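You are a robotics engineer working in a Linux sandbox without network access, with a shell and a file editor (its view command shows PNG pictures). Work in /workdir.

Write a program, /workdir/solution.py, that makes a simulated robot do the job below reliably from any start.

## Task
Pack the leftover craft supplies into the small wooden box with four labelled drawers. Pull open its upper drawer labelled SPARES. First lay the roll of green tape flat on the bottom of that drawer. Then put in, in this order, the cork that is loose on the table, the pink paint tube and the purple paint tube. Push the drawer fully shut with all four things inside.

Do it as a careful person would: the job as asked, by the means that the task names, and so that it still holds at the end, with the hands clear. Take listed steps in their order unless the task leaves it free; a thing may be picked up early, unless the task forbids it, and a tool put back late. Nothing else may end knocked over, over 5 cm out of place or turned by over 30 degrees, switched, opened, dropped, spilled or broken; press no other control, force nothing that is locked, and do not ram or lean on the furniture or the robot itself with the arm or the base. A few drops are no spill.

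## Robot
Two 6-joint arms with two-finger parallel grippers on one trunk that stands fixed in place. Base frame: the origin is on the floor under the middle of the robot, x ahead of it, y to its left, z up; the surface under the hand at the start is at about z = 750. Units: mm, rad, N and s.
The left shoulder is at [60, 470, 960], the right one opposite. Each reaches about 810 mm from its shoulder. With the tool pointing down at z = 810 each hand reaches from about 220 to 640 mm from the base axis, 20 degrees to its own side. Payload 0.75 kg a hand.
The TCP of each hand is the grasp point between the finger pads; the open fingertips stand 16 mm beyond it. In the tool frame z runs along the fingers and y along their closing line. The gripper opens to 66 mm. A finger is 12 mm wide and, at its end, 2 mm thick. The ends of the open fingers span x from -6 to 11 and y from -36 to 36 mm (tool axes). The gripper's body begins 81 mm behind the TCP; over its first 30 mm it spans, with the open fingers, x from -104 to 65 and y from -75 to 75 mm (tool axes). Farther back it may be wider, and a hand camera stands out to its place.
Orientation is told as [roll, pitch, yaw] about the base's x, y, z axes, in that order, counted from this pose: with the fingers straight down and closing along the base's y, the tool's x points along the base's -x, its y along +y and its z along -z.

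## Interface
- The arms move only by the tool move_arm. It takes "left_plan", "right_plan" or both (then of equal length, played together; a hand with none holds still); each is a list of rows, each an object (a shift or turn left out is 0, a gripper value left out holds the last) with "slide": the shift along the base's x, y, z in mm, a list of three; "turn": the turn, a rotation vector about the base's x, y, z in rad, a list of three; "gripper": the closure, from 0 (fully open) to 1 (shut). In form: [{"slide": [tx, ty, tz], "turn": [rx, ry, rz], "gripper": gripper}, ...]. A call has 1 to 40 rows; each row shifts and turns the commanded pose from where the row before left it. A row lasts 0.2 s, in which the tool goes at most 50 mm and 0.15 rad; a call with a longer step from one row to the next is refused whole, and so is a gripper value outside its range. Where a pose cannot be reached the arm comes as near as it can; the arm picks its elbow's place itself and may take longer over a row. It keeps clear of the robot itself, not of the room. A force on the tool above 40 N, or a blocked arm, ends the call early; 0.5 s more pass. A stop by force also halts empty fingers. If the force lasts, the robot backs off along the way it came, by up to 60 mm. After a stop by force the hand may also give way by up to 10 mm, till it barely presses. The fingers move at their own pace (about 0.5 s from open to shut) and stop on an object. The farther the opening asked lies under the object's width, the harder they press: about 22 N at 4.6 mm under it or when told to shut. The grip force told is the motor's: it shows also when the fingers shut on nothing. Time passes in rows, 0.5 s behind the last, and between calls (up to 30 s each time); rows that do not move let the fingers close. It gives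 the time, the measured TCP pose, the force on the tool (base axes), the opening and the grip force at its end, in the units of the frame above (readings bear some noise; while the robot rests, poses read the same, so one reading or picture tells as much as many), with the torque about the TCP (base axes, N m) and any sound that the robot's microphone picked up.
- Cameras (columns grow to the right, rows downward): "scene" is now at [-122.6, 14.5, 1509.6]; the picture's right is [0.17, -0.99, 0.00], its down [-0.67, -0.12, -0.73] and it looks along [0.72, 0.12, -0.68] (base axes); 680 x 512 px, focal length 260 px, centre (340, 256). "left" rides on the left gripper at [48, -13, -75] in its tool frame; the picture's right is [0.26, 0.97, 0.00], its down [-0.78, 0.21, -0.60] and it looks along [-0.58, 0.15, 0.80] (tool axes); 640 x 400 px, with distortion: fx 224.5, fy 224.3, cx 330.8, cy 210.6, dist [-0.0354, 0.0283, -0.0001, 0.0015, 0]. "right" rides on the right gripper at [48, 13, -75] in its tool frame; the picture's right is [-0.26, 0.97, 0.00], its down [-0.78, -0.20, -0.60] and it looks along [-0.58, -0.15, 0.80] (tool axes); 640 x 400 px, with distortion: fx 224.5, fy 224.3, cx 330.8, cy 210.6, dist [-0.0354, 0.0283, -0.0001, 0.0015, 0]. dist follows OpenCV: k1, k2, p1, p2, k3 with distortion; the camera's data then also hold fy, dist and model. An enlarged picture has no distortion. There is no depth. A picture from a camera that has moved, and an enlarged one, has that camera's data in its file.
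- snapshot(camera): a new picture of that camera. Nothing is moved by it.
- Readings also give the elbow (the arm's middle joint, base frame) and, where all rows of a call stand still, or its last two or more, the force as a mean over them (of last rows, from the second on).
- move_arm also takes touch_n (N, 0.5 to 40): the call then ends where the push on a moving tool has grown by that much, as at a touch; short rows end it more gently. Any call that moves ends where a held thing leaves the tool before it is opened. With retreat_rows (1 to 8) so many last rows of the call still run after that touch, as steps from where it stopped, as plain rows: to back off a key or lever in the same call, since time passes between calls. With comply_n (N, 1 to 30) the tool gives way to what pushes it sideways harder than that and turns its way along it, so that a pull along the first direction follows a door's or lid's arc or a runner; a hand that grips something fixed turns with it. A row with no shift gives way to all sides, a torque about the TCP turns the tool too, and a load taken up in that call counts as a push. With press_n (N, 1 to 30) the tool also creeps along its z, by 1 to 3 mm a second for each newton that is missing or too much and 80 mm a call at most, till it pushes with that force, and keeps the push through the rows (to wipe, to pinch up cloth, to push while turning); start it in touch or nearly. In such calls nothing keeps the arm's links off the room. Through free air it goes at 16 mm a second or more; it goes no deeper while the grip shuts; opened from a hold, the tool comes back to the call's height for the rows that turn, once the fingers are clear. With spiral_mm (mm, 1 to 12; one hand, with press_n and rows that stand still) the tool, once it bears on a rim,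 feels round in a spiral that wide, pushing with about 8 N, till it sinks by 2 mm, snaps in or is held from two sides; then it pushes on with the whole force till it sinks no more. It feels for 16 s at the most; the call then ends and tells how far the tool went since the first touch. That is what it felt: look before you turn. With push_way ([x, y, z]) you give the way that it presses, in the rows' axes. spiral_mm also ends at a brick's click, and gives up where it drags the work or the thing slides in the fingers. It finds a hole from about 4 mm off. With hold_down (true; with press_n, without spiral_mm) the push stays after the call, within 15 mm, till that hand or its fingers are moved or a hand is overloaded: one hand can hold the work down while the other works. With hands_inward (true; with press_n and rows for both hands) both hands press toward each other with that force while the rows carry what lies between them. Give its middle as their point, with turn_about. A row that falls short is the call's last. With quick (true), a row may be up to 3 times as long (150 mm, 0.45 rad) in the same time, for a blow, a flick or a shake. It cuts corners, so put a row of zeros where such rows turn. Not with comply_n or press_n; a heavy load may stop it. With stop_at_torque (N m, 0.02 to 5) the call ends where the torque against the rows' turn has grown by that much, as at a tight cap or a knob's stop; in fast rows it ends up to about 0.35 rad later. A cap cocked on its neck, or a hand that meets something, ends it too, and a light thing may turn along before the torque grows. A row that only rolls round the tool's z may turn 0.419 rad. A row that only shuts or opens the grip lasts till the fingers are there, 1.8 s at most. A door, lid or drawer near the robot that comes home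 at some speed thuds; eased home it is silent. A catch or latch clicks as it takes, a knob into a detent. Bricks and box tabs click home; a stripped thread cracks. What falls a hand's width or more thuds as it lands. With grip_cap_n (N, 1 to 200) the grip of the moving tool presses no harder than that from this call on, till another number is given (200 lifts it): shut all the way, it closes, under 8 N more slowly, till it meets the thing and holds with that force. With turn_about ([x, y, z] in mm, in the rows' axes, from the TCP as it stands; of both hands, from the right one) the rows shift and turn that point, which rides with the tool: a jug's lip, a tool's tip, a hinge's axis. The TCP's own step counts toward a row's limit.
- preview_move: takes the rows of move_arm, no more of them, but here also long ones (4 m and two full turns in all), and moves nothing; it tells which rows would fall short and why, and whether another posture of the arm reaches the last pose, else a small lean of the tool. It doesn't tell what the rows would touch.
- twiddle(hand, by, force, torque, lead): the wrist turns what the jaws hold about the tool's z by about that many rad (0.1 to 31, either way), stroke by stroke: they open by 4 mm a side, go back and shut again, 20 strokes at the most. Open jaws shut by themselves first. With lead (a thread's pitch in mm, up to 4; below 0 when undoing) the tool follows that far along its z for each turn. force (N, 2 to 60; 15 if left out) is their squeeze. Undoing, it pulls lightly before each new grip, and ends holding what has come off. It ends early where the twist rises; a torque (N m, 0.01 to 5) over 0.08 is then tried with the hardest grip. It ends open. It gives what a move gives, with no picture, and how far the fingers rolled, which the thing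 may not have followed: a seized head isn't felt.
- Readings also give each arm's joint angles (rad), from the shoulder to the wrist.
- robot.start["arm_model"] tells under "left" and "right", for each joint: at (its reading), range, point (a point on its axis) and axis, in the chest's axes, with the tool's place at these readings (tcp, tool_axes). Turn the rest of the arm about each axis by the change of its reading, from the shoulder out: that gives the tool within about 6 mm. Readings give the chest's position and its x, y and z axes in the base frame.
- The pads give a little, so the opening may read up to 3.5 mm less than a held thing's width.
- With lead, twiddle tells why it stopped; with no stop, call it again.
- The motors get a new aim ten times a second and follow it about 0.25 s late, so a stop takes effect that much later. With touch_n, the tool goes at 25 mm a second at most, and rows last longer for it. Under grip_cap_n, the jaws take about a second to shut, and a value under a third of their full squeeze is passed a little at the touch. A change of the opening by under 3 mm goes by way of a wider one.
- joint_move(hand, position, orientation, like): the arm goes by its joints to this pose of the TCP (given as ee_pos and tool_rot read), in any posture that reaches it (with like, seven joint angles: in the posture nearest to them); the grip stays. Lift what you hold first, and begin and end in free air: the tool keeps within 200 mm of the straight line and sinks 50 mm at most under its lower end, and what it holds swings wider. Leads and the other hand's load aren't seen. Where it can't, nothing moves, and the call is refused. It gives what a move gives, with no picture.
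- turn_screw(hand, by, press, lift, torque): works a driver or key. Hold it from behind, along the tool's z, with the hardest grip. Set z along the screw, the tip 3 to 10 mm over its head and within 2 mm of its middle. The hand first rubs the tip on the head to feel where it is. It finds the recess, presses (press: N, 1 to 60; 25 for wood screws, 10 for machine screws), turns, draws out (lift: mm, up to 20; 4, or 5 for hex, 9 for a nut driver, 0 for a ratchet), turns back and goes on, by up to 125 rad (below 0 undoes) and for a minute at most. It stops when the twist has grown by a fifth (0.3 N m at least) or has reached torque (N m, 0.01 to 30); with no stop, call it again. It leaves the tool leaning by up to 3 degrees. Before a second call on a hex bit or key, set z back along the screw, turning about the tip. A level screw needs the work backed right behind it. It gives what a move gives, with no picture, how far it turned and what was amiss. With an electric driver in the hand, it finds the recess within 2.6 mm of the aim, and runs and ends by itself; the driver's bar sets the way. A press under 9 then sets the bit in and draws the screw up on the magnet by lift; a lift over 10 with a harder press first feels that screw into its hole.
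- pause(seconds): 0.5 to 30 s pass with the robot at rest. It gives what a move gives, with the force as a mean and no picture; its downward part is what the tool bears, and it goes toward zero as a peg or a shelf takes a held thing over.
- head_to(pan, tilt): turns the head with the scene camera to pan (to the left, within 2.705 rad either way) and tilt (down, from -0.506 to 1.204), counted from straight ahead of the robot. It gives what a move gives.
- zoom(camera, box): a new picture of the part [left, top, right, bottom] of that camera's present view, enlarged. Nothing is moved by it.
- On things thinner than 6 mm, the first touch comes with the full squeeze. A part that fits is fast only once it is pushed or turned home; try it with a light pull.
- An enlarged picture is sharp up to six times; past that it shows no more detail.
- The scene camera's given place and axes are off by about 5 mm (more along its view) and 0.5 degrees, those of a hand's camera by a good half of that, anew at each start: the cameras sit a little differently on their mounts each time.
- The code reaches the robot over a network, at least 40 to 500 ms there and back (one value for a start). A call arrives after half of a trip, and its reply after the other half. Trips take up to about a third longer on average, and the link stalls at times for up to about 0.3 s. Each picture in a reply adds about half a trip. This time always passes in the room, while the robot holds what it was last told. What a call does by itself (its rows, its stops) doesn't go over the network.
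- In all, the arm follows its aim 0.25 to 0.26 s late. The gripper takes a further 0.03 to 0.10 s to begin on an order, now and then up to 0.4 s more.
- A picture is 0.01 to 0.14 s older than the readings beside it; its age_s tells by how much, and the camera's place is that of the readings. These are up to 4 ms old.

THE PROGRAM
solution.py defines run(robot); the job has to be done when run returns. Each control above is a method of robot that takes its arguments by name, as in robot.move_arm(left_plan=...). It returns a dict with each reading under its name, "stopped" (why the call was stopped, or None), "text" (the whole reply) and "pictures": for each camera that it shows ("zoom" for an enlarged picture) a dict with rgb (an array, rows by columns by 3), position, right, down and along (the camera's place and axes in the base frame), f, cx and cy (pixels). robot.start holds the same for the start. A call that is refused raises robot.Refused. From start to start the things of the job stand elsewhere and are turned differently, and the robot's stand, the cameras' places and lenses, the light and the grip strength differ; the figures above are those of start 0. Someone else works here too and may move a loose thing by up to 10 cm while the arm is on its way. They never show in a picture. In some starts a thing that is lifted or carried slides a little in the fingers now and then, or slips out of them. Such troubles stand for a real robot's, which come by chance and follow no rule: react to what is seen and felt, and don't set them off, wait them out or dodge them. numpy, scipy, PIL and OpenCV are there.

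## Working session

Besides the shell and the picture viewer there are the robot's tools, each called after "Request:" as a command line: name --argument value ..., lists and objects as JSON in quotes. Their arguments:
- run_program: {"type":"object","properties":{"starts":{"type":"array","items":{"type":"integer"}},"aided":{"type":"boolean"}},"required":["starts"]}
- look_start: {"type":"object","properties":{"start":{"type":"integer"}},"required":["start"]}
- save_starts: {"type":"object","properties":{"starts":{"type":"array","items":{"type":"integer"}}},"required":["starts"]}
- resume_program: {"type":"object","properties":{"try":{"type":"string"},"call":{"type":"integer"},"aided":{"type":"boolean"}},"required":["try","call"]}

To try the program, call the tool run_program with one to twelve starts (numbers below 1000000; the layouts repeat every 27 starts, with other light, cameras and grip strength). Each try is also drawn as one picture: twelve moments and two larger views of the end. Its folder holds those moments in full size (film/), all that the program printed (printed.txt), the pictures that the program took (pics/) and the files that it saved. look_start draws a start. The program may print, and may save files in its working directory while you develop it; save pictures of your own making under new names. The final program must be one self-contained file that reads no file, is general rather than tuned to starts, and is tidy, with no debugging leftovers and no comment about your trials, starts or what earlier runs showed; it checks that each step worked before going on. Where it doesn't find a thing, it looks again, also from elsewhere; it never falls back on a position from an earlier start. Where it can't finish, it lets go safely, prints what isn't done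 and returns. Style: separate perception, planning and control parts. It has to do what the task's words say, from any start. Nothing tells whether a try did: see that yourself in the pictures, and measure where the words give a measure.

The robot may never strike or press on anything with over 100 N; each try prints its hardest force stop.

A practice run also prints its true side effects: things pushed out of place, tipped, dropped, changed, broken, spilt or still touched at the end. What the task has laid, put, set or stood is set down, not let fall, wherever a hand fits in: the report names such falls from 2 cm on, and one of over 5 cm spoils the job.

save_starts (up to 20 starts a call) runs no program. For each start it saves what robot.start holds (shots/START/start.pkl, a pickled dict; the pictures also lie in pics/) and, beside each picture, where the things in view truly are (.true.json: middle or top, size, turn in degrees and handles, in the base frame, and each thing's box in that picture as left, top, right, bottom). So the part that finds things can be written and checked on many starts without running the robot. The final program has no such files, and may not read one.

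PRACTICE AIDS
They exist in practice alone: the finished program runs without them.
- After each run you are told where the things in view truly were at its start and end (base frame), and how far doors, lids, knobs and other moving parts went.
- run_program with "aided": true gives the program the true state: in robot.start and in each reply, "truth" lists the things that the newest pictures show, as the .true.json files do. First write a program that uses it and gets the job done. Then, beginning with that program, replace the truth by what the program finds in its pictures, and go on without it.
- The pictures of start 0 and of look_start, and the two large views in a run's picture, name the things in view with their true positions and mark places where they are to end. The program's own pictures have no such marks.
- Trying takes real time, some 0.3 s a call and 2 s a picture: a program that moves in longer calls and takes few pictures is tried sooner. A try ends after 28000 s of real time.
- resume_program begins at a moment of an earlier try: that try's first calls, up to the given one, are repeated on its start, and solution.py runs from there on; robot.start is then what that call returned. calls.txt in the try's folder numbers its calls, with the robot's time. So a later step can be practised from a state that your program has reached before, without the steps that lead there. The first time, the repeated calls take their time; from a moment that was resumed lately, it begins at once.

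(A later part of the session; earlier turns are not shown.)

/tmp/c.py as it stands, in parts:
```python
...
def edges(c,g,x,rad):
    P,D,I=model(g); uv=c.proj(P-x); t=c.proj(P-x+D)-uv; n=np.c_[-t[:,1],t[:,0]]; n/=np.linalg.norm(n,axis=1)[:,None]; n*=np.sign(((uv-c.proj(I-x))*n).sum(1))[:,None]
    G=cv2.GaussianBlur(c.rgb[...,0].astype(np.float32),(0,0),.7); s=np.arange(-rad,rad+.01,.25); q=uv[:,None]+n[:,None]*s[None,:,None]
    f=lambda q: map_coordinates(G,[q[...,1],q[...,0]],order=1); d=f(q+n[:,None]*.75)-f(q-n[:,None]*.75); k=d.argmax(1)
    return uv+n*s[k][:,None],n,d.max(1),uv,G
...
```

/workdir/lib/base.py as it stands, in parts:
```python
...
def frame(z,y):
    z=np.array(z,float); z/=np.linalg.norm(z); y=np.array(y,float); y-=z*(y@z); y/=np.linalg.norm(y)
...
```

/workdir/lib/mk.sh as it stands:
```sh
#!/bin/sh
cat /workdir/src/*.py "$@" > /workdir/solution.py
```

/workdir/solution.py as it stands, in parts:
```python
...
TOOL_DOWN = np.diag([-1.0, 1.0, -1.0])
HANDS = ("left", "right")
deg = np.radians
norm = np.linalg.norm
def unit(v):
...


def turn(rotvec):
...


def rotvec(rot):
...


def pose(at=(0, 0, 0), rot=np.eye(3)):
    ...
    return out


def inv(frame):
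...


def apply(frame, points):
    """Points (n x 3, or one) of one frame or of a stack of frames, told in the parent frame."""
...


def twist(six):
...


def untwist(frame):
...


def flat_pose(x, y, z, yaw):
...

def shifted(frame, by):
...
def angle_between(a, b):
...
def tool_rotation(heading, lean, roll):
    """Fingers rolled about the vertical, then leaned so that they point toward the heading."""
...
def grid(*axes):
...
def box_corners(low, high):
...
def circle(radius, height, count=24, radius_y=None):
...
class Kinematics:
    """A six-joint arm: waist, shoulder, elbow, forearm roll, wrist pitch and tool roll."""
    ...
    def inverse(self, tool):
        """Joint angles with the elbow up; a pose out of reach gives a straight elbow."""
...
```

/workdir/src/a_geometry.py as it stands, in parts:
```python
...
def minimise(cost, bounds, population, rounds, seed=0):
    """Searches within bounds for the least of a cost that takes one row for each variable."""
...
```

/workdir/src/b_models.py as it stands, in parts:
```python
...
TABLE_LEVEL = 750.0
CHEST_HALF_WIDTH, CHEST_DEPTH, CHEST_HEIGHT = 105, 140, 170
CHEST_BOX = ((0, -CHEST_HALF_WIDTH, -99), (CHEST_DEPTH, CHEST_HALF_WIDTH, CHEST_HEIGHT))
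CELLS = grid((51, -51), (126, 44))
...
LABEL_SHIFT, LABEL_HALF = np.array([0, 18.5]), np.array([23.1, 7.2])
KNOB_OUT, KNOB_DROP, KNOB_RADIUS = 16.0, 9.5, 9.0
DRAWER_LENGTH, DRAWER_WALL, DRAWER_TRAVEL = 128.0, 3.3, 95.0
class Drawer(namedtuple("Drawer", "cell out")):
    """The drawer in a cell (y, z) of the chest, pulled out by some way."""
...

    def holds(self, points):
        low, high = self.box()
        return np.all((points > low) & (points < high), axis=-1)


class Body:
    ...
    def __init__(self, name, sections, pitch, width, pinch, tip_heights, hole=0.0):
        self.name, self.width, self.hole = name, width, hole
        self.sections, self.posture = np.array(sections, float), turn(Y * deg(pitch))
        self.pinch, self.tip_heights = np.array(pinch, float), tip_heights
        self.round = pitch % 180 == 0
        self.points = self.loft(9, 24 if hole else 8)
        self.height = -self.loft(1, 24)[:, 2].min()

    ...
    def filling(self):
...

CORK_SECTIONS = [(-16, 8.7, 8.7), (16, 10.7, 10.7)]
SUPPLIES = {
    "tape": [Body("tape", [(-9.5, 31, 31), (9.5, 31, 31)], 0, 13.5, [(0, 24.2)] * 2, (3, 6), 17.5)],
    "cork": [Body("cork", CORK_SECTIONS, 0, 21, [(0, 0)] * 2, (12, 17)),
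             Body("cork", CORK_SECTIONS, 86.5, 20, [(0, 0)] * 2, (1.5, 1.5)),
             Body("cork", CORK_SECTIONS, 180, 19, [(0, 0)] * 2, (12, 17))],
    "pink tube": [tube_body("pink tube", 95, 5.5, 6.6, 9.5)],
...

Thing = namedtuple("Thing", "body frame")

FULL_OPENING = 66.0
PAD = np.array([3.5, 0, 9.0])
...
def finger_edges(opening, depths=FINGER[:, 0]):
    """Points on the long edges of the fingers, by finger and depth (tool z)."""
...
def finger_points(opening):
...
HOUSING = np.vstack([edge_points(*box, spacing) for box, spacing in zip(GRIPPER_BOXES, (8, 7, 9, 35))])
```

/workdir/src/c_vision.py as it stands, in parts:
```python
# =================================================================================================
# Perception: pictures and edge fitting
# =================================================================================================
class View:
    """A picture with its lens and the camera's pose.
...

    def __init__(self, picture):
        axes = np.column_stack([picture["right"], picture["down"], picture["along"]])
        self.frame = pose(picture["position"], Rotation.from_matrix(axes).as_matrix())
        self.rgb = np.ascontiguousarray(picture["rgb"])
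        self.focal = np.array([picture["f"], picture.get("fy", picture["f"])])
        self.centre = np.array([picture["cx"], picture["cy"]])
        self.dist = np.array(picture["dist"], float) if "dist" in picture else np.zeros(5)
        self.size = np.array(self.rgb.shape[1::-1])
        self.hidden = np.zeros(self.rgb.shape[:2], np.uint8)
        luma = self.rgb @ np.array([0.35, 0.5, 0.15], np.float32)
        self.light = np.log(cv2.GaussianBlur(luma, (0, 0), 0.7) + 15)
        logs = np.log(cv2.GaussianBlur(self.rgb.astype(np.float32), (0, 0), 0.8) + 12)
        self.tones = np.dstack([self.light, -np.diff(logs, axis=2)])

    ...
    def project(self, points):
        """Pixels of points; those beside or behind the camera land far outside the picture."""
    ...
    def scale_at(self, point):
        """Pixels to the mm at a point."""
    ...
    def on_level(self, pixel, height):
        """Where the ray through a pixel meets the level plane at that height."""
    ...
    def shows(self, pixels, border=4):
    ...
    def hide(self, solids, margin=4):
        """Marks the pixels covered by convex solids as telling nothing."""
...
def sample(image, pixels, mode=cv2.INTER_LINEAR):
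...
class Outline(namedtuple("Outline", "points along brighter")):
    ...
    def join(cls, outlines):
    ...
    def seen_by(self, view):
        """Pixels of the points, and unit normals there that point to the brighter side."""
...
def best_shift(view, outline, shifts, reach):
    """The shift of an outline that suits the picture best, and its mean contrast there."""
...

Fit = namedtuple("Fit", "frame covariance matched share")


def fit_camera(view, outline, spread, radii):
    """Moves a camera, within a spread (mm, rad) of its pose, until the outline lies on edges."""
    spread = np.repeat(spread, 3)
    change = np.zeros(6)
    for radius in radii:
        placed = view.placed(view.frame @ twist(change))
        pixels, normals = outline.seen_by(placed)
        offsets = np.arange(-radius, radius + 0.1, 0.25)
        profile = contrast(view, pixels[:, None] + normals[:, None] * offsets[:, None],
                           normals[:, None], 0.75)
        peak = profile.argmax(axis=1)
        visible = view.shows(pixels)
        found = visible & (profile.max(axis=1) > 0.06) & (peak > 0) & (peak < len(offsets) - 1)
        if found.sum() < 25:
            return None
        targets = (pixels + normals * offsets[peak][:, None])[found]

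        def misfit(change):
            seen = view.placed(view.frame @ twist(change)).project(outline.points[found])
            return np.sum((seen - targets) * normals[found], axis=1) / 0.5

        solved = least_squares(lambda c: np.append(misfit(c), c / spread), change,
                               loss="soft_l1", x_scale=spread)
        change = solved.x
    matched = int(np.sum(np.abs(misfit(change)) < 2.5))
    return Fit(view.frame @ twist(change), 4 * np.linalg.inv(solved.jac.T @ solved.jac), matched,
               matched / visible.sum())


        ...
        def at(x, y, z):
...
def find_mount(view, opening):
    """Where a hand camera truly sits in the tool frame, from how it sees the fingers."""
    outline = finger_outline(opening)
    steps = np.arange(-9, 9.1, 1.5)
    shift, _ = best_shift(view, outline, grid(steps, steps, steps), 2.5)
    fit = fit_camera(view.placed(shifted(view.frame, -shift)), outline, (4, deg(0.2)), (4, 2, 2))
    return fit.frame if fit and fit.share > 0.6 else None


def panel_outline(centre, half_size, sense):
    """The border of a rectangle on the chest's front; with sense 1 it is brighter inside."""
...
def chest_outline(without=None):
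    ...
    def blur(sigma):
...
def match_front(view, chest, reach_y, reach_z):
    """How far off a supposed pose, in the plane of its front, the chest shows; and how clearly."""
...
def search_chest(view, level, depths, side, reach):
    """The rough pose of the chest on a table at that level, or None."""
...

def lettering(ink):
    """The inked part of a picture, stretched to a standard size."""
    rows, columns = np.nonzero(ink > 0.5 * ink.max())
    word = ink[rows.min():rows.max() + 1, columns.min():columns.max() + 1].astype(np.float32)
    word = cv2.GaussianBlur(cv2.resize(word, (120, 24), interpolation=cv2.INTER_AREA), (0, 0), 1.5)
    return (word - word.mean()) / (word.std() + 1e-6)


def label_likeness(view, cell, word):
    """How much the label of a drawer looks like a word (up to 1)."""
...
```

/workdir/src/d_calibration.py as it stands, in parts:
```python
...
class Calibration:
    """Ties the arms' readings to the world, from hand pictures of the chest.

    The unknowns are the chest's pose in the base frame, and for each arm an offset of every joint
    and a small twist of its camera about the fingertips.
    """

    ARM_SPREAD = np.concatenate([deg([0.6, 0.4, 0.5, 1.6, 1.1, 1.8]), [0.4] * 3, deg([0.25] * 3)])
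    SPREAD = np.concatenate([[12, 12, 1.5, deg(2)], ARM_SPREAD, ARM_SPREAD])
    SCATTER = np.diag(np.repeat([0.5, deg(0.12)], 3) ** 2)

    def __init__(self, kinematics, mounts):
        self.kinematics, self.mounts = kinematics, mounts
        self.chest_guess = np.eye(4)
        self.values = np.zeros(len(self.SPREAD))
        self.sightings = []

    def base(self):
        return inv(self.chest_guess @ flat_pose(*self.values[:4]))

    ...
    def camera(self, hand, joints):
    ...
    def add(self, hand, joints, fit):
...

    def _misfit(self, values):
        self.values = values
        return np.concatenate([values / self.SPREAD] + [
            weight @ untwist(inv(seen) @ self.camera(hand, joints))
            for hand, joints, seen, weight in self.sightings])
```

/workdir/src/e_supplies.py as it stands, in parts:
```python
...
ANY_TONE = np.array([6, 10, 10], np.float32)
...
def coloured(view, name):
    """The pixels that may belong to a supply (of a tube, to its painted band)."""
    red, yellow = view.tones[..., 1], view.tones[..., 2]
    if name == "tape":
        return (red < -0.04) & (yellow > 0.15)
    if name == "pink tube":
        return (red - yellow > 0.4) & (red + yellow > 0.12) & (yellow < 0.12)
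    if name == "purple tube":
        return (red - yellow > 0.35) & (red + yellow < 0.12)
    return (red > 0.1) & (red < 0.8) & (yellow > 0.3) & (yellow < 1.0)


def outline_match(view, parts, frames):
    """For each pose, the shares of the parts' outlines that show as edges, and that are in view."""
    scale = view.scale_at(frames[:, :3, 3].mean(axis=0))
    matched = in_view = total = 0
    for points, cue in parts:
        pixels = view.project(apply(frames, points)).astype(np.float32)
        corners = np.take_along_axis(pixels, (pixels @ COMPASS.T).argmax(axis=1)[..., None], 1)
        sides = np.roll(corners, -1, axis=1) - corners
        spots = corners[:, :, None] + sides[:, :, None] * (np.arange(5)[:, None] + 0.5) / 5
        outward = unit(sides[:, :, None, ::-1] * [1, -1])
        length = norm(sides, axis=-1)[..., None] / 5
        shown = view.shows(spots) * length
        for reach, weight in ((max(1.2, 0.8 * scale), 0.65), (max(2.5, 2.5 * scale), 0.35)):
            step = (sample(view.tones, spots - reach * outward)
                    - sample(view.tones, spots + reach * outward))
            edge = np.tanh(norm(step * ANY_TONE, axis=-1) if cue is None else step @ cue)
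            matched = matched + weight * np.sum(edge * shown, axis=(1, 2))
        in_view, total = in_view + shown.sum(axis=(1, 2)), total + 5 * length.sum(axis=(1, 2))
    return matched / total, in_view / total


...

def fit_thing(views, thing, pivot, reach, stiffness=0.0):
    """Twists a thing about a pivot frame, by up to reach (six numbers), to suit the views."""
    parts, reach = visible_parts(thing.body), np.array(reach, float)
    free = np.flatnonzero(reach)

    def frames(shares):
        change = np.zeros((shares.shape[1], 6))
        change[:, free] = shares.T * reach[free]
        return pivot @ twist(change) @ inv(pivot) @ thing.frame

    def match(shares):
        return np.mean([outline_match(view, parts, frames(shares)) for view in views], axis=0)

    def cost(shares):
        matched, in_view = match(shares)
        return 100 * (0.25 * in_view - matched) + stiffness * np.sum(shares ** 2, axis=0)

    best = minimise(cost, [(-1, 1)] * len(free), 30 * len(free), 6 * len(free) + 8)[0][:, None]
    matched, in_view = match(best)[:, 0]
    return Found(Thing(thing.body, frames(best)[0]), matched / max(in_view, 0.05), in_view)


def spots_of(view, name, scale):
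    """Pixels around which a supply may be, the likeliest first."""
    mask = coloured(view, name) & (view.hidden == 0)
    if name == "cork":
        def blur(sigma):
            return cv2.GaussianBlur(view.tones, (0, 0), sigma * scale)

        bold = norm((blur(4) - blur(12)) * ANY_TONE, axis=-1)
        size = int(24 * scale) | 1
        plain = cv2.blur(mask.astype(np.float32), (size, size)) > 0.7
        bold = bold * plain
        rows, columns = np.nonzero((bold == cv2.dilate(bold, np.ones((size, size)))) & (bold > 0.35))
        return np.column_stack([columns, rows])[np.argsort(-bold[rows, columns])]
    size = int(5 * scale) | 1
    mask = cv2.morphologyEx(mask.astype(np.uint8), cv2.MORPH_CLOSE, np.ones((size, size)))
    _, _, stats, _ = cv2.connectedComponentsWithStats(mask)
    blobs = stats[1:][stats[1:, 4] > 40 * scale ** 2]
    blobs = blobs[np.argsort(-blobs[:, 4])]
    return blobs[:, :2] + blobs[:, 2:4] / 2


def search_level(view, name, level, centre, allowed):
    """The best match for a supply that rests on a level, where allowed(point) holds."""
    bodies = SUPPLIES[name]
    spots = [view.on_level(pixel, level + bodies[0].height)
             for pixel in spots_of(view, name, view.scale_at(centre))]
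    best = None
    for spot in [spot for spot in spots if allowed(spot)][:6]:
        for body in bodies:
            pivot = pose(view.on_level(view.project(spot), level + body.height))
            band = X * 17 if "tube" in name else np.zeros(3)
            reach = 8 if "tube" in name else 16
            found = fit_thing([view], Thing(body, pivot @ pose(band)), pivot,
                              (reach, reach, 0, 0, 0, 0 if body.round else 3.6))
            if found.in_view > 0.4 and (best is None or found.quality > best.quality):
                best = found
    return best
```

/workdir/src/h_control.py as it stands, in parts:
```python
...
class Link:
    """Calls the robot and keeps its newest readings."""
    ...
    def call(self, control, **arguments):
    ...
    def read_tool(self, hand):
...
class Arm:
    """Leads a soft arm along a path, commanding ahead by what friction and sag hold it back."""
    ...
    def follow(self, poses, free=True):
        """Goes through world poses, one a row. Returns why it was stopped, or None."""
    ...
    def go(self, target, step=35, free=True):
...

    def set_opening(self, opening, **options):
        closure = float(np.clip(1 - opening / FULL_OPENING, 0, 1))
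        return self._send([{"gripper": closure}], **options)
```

View /workdir/view/m.png

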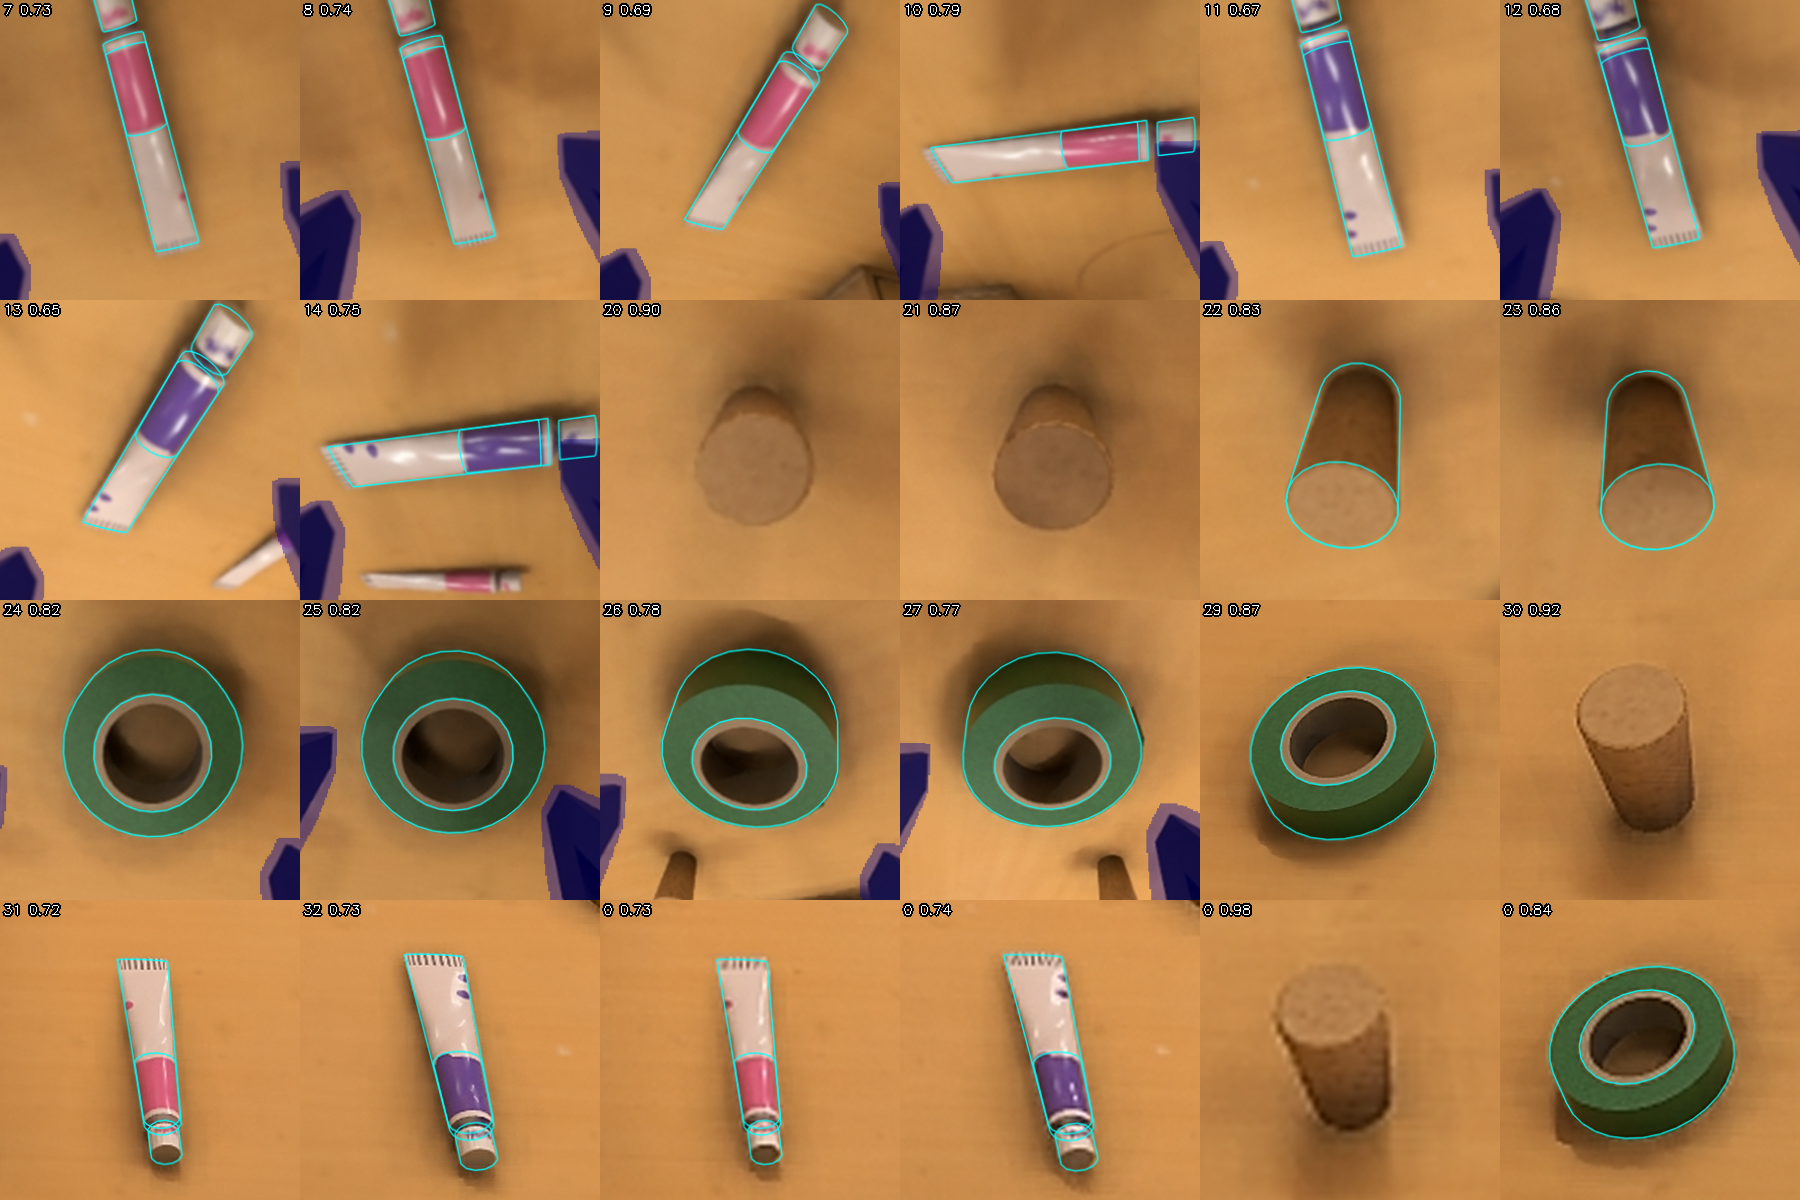

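```bash
cd /workdir; python3 - <<'E'
s=open('/workdir/src/e_supplies.py').read()
a=s.index("        for reach, weight in"); b=s.index("        in_view, total = in_view")
s=s[:a]+'''        for reach, weight in ((max(1.2, 0.8 * scale), 0.65), (max(2.5, 2.2 * scale), 0.35)):
            inside, outside, beyond = (sample(view.tones, spots + k * reach * outward)
                                       for k in (-1, 1, 3))
            if cue is None:
                drift = (outside - beyond) * ANY_TONE
                edge = (np.tanh(norm((inside - outside) * ANY_TONE - drift, axis=-1))
                        - 0.4 * np.tanh(norm(drift, axis=-1) / 2))
            else:
                edge = np.tanh((inside - outside) @ cue)
            matched = matched + weight * np.sum(edge * shown, axis=(1, 2))
'''+s[b:]
s=s.replace("""        plain = cv2.blur(mask.astype(np.float32), (size, size)) > 0.7
        bold = bold * plain
""","""        bold = bold * (cv2.blur(mask.astype(np.float32), (size // 2,) * 2) > 0.9)
""")
s+='''
def clutter(view):
    """Points of the table that the picture shows covered by something other than wood."""
    points = grid(np.arange(-480, 280, 2.0), np.arange(-680, 680, 2.0), [0])
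    pixels = view.project(points).reshape(-1, 680, 2)
    odd = np.any(np.abs(sample(view.tones, pixels)[..., 1:] - (0.32, 0.58)) > 0.27, axis=-1)
    odd = cv2.morphologyEx(np.uint8(odd & view.shows(pixels)), cv2.MORPH_OPEN, np.ones((5, 5)))
    return points[odd.ravel() > 0]

'''
open('/workdir/src/e_supplies.py','w').write(s)

s=open('/workdir/src/b_models.py').read()
s=s.replace("[(-16, 8.7, 8.7), (16, 10.7, 10.7)]","[(-16, 8.3, 8.3), (16, 10.7, 10.7)]").replace("86.5","85.7")
s=s.replace('''    def holds(self''','''    def knobs(self):
        """Boxes around all four knobs with their stems."""
        balls = [Drawer(cell, self.out * np.allclose(cell, self.cell)).knob for cell in CELLS]
        return [(ball - KNOB_RADIUS, ball + KNOB_RADIUS + X * KNOB_OUT) for ball in balls]

    def holds(self''')
s=s.replace('''Thing = namedtuple("Thing", "body frame")
''','''
class Thing(namedtuple("Thing", "body frame")):
    @property
    def points(self):
        return apply(self.frame, self.body.points)

    def moved(self, frame):
        return Thing(self.body, frame @ self.frame)

''')
s=s.replace("((0, -CHEST_HALF_WIDTH, -99)","((0, -CHEST_HALF_WIDTH, -20)")
open('/workdir/src/b_models.py','w').write(s)

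s=open('/workdir/src/c_vision.py').read()
a=s.index("def fit_camera"); b=s.index("        pixels, normals = outline.seen_by(placed)")
s=s[:a]+'''def fit_camera(view, outline, pivot, spread, radii):
    """Twists a camera about a pivot frame, within a spread, until an outline lies on edges."""
    def moved(change):
        return view.placed(pivot @ twist(change) @ inv(pivot) @ view.frame)

    change = np.zeros(6)
    for radius in radii:
        placed = moved(change)
'''+s[b:]
s=s.replace("view.placed(view.frame @ twist(change)).project","moved(change).project")
s=s.replace("""    return Fit(view.frame @ twist(change), 4 * np.linalg.inv(solved.jac.T @ solved.jac), matched,
               matched / visible.sum())""","""    return Fit(moved(change).frame, 4 * inv(solved.jac.T @ solved.jac), matched / visible.sum())""")
s=s.replace('"frame covariance matched share"','"frame covariance share"').replace("matched = int(np.sum(np.abs(misfit(change)) < 2.5))","matched = np.sum(np.abs(misfit(change)) < 2.5)")
s=s.replace("""    fit = fit_camera(view.placed(shifted(view.frame, -shift)), outline, (4, deg(0.2)), (4, 2, 2))""","""    view = view.placed(shifted(view.frame, -shift))
    fit = fit_camera(view, outline, view.frame, np.repeat([4, deg(0.2)], 3), (4, 2, 2))""")
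s=s.replace("def lettering(",'''def drawer_travel(view, cell):
    """How far a drawer is out, by its label, or None. A label lower down can look alike."""
    outline = panel_outline(cell + LABEL_SHIFT, LABEL_HALF, 1)
    matches = [best_shift(view, outline, np.outer(np.arange(low, low + 35, 0.2), -X), 1.2)
               for low in (-5, 30, 65)]
    wanted = max(0.06, 0.7 * max(score for _, score in matches))
    return next((-shift[0] for shift, score in matches if score >= wanted), None)


def lettering(''')
open('/workdir/src/c_vision.py','w').write(s)

s=open('/workdir/src/d_calibration.py').read()
s=s.replace("[[12, 12, 1.5, deg(2)]","[[12, 12, 0.7, deg(2)]")
s=s.replace('''    def _misfit(''','''    def follow_chest(self, motion):
        """Makes the chest's new pose, told in the world frame so far, the world frame."""
        self.motion = self.motion @ motion
        self.sightings = [(hand, joints, inv(motion) @ seen, weight)
                          for hand, joints, seen, weight in self.sightings]

    def _misfit(''')
s=s.replace("self.chest_guess = np.eye(4)","self.chest_guess, self.motion = np.eye(4), np.eye(4)")
s=s.replace("inv(self.chest_guess @ flat_pose(*self.values[:4]))","inv(self.chest_guess @ flat_pose(*self.values[:4]) @ self.motion)")
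open('/workdir/src/d_calibration.py','w').write(s)
E
cat > src/g_planning.py <<'E'

# =================================================================================================
# Planning
# =================================================================================================

def box_distance(points, low, high):
    """Signed distance to a box, along the axis on which it is largest."""
    gaps = [np.abs(points[..., k] - np.float32((low[k] + high[k]) / 2))
            - np.float32((high[k] - low[k]) / 2) for k in range(3)]
    return np.maximum(np.maximum(gaps[0], gaps[1]), gaps[2])


def carried(frames, points):
    """apply() in single precision, laid out so that each coordinate is quick to reach."""
    ends = np.vstack([points.T, np.ones(len(points))]).astype(np.float32)
    return np.swapaxes(frames[..., :3, :].astype(np.float32) @ ends, -1, -2)


def shortfall(value, wanted):
    return np.maximum(wanted - value, 0) ** 2


class Room:
    """What a hand must keep clear of: the chest, its drawer, and what lies about."""

    CORNER, CELL, SHAPE = np.array([-500.0, -700.0]), 2.0, (400, 700)
    CLUTTER_HEIGHT = 30

    def __init__(self, drawer, things, covered):
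        self.drawer = drawer
        self.heights = np.zeros((2,) + self.SHAPE, np.float32)
        self.heights[1] = drawer.floor
        self.heights[self._index(covered)] = self.CLUTTER_HEIGHT
        for thing in things:
            points = apply(thing.frame, thing.body.filling())
            np.maximum.at(self.heights, self._index(points), points[:, 2])
        disc = cv2.getStructuringElement(cv2.MORPH_ELLIPSE, (5, 5))
        self.padded = np.stack([cv2.dilate(layer, disc) for layer in self.heights])

    def _index(self, points):
        low, high = self.drawer.box()
        in_drawer = box_distance(points, low, high + Z * 500) < 0
        return (in_drawer.astype(int),) + tuple(
            np.clip((points[..., k] - self.CORNER[k]) / self.CELL, 0, self.SHAPE[k] - 1).astype(int)
            for k in (0, 1))

    def ground(self, points, padded=True):
        """The height of what lies under the points."""
        return (self.padded if padded else self.heights)[self._index(points)]

    def wall_distance(self, points):
        """Distance from the chest, its knobs and the drawer, all taken as solid."""
        return np.min([box_distance(points, *box)
                       for box in [CHEST_BOX, self.drawer.box()] + self.drawer.knobs()], axis=0)

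    def entry_distance(self, points):
        """Distance from the walls for what may only be in the drawer or above it."""
        low, high = self.drawer.box(DRAWER_WALL)
        over_rim = np.minimum(points[..., 2] - self.drawer.rim, box_distance(points, *CHEST_BOX))
        under_top = -box_distance(points, low - Z * 50, high + Z * 6)
        in_mouth = -box_distance(points, low - Z * 50, (0, high[1], 999))
        return np.maximum(over_rim, np.maximum(under_top, in_mouth))

    def clearance(self, paths, points, entering=False, ground_margin=0.0):
        """The least clearance of points along paths; the ground may come closer by a margin."""
        points = carried(paths, points)
        walls = self.entry_distance(points) if entering else self.wall_distance(points)
        above = points[..., 2] - self.ground(points) + ground_margin
        return np.minimum(walls, above).min(axis=(0, -1))

    def resting_level(self, frames, points):
        """The highest level that bears a thing on every side of its middle."""
        ground = self.ground(points, padded=False)
        sides = (points - frames[:, None, :3, 3]) @ circle(1, 0, 8).T > 2
        return np.where(sides, ground[..., None], 0).max(axis=1).min(axis=-1)


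# A grasp is the pose of a thing in the tool frame. A way leads out of a place, by the mm of rise.
Pick = namedtuple("Pick", "frame grasp cost")
Place = namedtuple("Place", "tool way clearance fall cost")
Plan = namedtuple("Plan", "hand thing grasp aside cost")


def first_of(batch):
    return type(batch)(*(field[0] for field in batch))


class Planner:
    """Finds poses for one hand that are in reach and keep clear of the room."""

    CLEARANCE, EASY_SPAN, APPROACH, ENTRY = 7.0, 574.0, 55.0, 85.0
    PICK_BOUNDS = [(-4, 4), (-deg(58), deg(58)), (0, 1), (0, 1)]

    def __init__(self, hand, calibration, room):
        self.hand, self.calibration, self.room = hand, calibration, room
        self.kinematics = calibration.kinematics[hand]
        self.shoulder = apply(calibration.base(), self.kinematics.shoulder)

    def _reach(self, tools):
        return apply(tools, -Z * self.kinematics.hand) - self.shoulder

    def _strain(self, tools):
        """A cost for poses near the end of the arm's reach or of a joint's range."""
        joints = self.calibration.joints(self.hand, tools)
        low, high = self.kinematics.limits.T
        slack = np.minimum(np.minimum(joints - low, high - joints).min(-1), joints[..., 4])
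        return (shortfall(self.EASY_SPAN, norm(self._reach(tools), axis=-1)) / 8
                + 400 * shortfall(slack, 0.3))

    def within_reach(self, tool):
        """The pose, drawn back toward the shoulder as far as its reach requires."""
        reach = self._reach(tool)
        outward = reach * [1, 1, 0]
        excess = norm(outward) - np.sqrt((self.EASY_SPAN - 8) ** 2 - reach[2] ** 2)
        return shifted(tool, -unit(outward) * max(excess, 0))

    def heading_to(self, point):
        return np.arctan2(*(point - self.shoulder)[1::-1])

    def route(self, start, target, load, step):
        """Poses of a way over the table, for a hand whose fingers and load are these points."""
        points = np.vstack([load, HOUSING])
        ends = np.stack([start, target])
        wanted = min(20, self.room.clearance(ends[:, None], points)[0] - 1)

        def over(level, back):
            stops = [self.within_reach(shifted(end, (-back, 0, max(0, level - end[2, 3]))))
                     for end in ends]
            stops = [start, shifted(start, -X * back)] + stops + [target]
            return np.concatenate([self._swing(a, b, step) for a, b in zip(stops, stops[1:])])

        def cost(path):
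            return len(path) + shortfall(self.room.clearance(path[:, None], points)[0], wanted)

        return min((over(level, back) for level in (125, 175, 225, 275) for back in (0, 70)),
                   key=cost)

    def _swing(self, start, end, step):
        first, last = self.calibration.joints(self.hand, np.stack([start, end]))
        travel = np.abs(last - first) * [600, 600, 450, 250, 250, 250]
        count = int(np.ceil(max(norm(travel[3:]), norm(end[:3, 3] - start[:3, 3])) / step - 0.01))
        return self.calibration.tool(self.hand, np.linspace(first, last, count + 1))[1:]

    def knob_grip(self):
        """The tool's pose for holding the knob, and its cost over the drawer's whole travel."""
        drawer = self.room.drawer
        rot = tool_rotation(0, deg([55, 62, 69, 76]), 0)
        tools = pose(drawer.knob - rot @ PAD, rot)
        ends = pose(np.outer([drawer.out, drawer.out - DRAWER_TRAVEL], X))[:, None] @ tools
        cost = (self._strain(ends).max(axis=0) + np.arange(len(rot))
                + norm(self._reach(ends[0]), axis=-1) / 30)
        return tools[cost.argmin()], cost.min()

    def _table_cost(self, body, tools):
        path = tools @ pose(np.outer([0, 0.4, 1], -Z * self.APPROACH))[:, None]
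        clearance = np.minimum(
            self.room.clearance(path, finger_points(body.gape), ground_margin=self.CLEARANCE + 1),
            self.room.clearance(path, HOUSING))
        return 2 * shortfall(clearance, self.CLEARANCE) + self._strain(tools)

    def _pick(self, thing, flip, variables):
        """The variables are the yaw (of a round thing), the lean, and where it is pinched."""
        yaw, lean, along, height = variables
        body = thing.body
        rot = tool_rotation(0, lean, flip * np.pi)
        tip_drop = -(rot[:, 2] @ (finger_edges(0)[0, 0] - PAD).T).min(axis=-1)
        level = np.interp(height, (0, 1), body.tip_heights) + tip_drop - body.height
        spot = body.pinch[0] + np.outer(along, body.pinch[1] - body.pinch[0])
        tools = pose(np.column_stack([spot, level]) - rot @ PAD, rot)
        frames = thing.frame @ pose(rot=turn(np.outer(yaw * body.round, Z)))
        cost = self._table_cost(body, frames @ tools) + 3 * lean ** 2 + height + (1 - along) ** 2
        return Pick(frames, inv(tools), cost)

    def _place(self, body, grasp, variables):
        """The variables are the place, yaw and tilt, the gap to the ground and the way's slant."""
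        x, y, yaw, roll, pitch, gap, slant_x, slant_y = variables
        room = self.room
        rot = Rotation.from_euler("ZYX", np.column_stack([yaw, pitch, roll])).as_matrix()
        frames = pose(np.column_stack([x, y, 0 * x + room.drawer.rim]), rot)
        points = carried(frames, body.points)
        frames[:, 2, 3] += gap - (points[..., 2] - room.ground(points)).min(axis=-1)
        fall = frames[:, 2, 3] - body.height - room.resting_level(frames, points)
        headroom = room.drawer.rim - apply(frames, body.points)[..., 2].max(axis=-1)
        way = np.column_stack([slant_x, slant_y, 1 + 0 * x])
        rises = np.array([0, 0.1, 0.2, 0.32, 0.45, 0.6, 0.8, 1]) * self.ENTRY
        path = pose(rises[:, None, None] * way) @ frames
        tools = path @ inv(grasp)
        clearance = np.min([
            room.clearance(path, body.points, True, self.CLEARANCE),
            room.clearance(tools[[0, 1, 2, 4]], finger_points(body.loose), True, 4),
            room.clearance(tools[[0, 3]], HOUSING)], axis=0)
        sideways = np.sum(way * tools[0, :, :3, 1], axis=-1)
        cost = (shortfall(clearance, self.CLEARANCE) + 0.09 * shortfall(2, fall)
                + shortfall(headroom, 4) / 2 + self._strain(tools[[0, -1]]).max(axis=0)
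                + 12 * sideways ** 2 + 8 * (roll ** 2 + pitch ** 2) + slant_x ** 2 + slant_y ** 2)
        return Place(tools[0], way, clearance, fall, cost)

    def _place_bounds(self, body):
        low, high = self.room.drawer.box(DRAWER_WALL + 10)
        roll, pitch = deg((28, 20) if body.round else (55, 35))
        return [(low[0], high[0]), (low[1], high[1]), (-4, 4), (-roll, roll), (-pitch, pitch),
                (1.5, 18), (-1.1, 0.5), (-0.8, 0.8)]

    def place(self, body, grasp):
        """The best place in the drawer for a thing that is held so."""
        def cost(variables):
            return self._place(body, grasp, variables).cost

        tries = [minimise(cost, self._place_bounds(body), 80, 70, seed) for seed in range(3)]
        return first_of(self._place(body, grasp, min(tries, key=lambda t: t[1])[0][:, None]))

    def into_drawer(self, thing, flip, seed):
        """A grasp that suits both the pick and some place in the drawer."""
        def cost(variables):
            pick = self._pick(thing, flip, variables[:4])
            return pick.cost + self._place(thing.body, pick.grasp, variables[4:]).cost

        best, total = minimise(cost, self.PICK_BOUNDS + self._place_bounds(thing.body), 96, 90, seed)
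        pick = first_of(self._pick(thing, flip, best[:4, None]))
        return Plan(self.hand, Thing(thing.body, pick.frame), pick.grasp, None, total)

    def aside(self, thing, flip, spot):
        """A grasp and a free place near a spot on the table to move a thing to."""
        body = thing.body

        def frames(x, y, yaw):
            return pose(np.column_stack([x, y, 0 * x + body.height]), turn(np.outer(yaw, Z)))

        def cost(variables):
            pick, goal = self._pick(thing, flip, variables[:4]), frames(*variables[4:])
            around = carried(goal, circle(norm(body.points, axis=1).max() + 20, 0))
            crowded = np.mean(self.room.ground(around) > 1, axis=-1)
            crowded += np.mean(self.room.ground(carried(goal, body.points)) > 1, axis=-1)
            return (pick.cost + self._table_cost(body, goal @ inv(pick.grasp)) + 200 * crowded
                    + norm(goal[:, :2, 3] - spot, axis=-1) / 25
                    + 3 * variables[6] ** 2 * (not body.round))

        bounds = self.PICK_BOUNDS + [(spot[0] - 70, spot[0] + 50), (spot[1] - 120, spot[1] + 120),
                                     (-4, 4)]
        best, total = minimise(cost, bounds, 84, 60)
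        pick = first_of(self._pick(thing, flip, best[:4, None]))
        return Plan(self.hand, Thing(body, pick.frame), pick.grasp, frames(*best[4:, None])[0],
                    total)

    def can_reach(self, thing):
        return norm(thing.frame[:3, 3] - self.shoulder) < self.EASY_SPAN + 190


def plan_move(planners, thing):
    """The plan for a thing on the table: into the drawer, or first to a handier place."""
    def direct(thing, seeds):
        return min((planner.into_drawer(thing, flip, seed) for planner in planners
                    if planner.can_reach(thing) for flip in (0, 1) for seed in seeds),
                   key=lambda plan: plan.cost, default=Plan(None, thing, None, None, np.inf))

    best = direct(thing, [0])
    if best.cost > 10:
        best = min(best, direct(thing, [1, 2]), key=lambda plan: plan.cost)
    if best.cost > 26:
        detour = plan_aside(planners, thing)
        if detour and direct(Thing(thing.body, detour.aside), [0, 1]).cost + 10 < best.cost:
            return detour
    return best if best.cost < 70 else None


def plan_aside(planners, thing):
    shoulders = np.mean([planner.shoulder for planner in planners], axis=0)
    spot = shoulders[:2] + 280 * unit(-shoulders[:2])
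    plans = [planner.aside(thing, flip, spot) for planner in planners
             if planner.can_reach(thing) for flip in (0, 1)]
    return min((plan for plan in plans if plan.cost < 45), key=lambda plan: plan.cost, default=None)

E
python3 - <<'E'
s=open('/workdir/src/b_models.py').read()
s=s.replace("        self.round = pitch","        self.gape, self.loose = 42.0 if hole else width + 20, width + 7\n        self.round = pitch")
open('/workdir/src/b_models.py','w').write(s)
s=open('/workdir/src/h_control.py').read()
s=s.replace('''    def set_opening''','''    def settle(self, target, tolerance=1.8):
        """Goes to a pose in free air, and corrects what it misses by."""
        for _ in range(3):
            stopped = self.go(target, 10)
            if stopped or norm(self.tool[:3, 3] - target[:3, 3]) < tolerance:
                return stopped
        return None

    def set_opening''')
s+='''
class Eyes:
    """Takes pictures and places them in the world."""

    def __init__(self, link):
        self.link, self.scene = link, None
        start = link.readings
        self.told_mounts, mounts = {}, {}
        for hand in HANDS:
            view = View(start["pictures"][hand])
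            told = self.told_mounts[hand] = inv(link.read_tool(hand)) @ view.frame
            found = find_mount(view.placed(told), start[hand + "_gripper_width"])
            mounts[hand] = told if found is None else found
        self.calibration = Calibration(
            {hand: Kinematics(start["arm_model"][hand], np.array(start["chest position"]))
             for hand in HANDS}, mounts)

    def face(self, pan, tilt):
        self.link.call("head_to", pan=pan, tilt=tilt)
        self.scene = View(self.link.call("snapshot", camera="scene")["pictures"]["scene"])

    def zoom(self, point, half_width):
        """An enlarged scene picture that spans so many mm to each side of a point."""
        size = self.scene.size
        half = size / size[0] * np.clip(half_width * self.scene.scale_at(point), 57, size[0] / 2)
        middle = np.clip(self.scene.project(point), half, size - half)
        box = [int(edge) for edge in np.concatenate([middle - half, middle + half])]
        reply = self.link.call("zoom", camera="scene", box=box)
        return View(reply["pictures"]["zoom"]).placed(self.scene.frame)

    def from_hand(self, arm):
        """A hand picture with the fingers masked, and the joint readings that go with it."""
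        view = View(self.link.call("snapshot", camera=arm.hand)["pictures"][arm.hand])
        joints = arm.kinematics.inverse(view.frame @ inv(self.told_mounts[arm.hand]))
        view = view.placed(self.calibration.camera(arm.hand, joints))
        tool = self.calibration.tool(arm.hand, joints)
        view.hide(apply(tool, finger_edges(arm.opening)[:, :4]).reshape(2, -1, 3), 3)
        return view, joints

'''
open('/workdir/src/h_control.py','w').write(s)
E
cat > src/k_task.py <<'E'

# =================================================================================================
# Control: the job
# =================================================================================================

class Setback(Exception):
    """A step went wrong in a way that calls for a fresh look."""


class Failure(Exception):
    """The job cannot go on."""


class Packer:
    LABEL = "SPARES"
    ATTEMPTS = 8
    SURE = {"tape": 0.55, "cork": 0.4, "pink tube": 0.5, "purple tube": 0.5}

    def __init__(self, robot):
        self.link = Link(robot)
        self.eyes = Eyes(self.link)
        self.calibration = self.eyes.calibration
        self.arms = {hand: Arm(hand, self.link, self.calibration) for hand in HANDS}
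        self.drawer, self.shut_reading = None, 0.0
        self.loose, self.packed, self.covered = {}, {}, np.zeros((0, 3))

    # ---- moving ----

    def planner(self, hand, without=None):
        things = [thing for name, thing in {**self.loose, **self.packed}.items() if name != without]
        return Planner(hand, self.calibration, Room(self.drawer, things, self.covered))

    def travel(self, arm, target, held=None):
        load = finger_points(arm.opening)
        if held:
            load = np.vstack([load, held.points])
        planner = self.planner(arm.hand, held and held.body.name)
        self.check(arm.follow(planner.route(arm.tool, target, load, 25 if held else 38)))

    @staticmethod
    def check(stopped):
        if stopped:
            raise Setback(stopped)

    def parking_pose(self, arm):
        side = np.sign(arm.kinematics.shoulder[1])
        return self.calibration.base() @ pose((310, 520 * side, TABLE_LEVEL + 330), TOOL_DOWN)

    def park(self):
        for arm in self.arms.values():
            target = self.parking_pose(arm)
            if norm(arm.tool[:3, 3] - target[:3, 3]) > 60:
                self.travel(arm, target)

    # ---- looking ----

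    def find_chest(self):
        for arm in self.arms.values():
            arm.go(self.parking_pose(arm), 40)
        for pan, side in ((0.05, 50), (0.45, 400), (-0.35, -300)):
            self.eyes.face(pan, 0.8)
            view = self.eyes.zoom(np.array([500, side, TABLE_LEVEL + 40]), 420)
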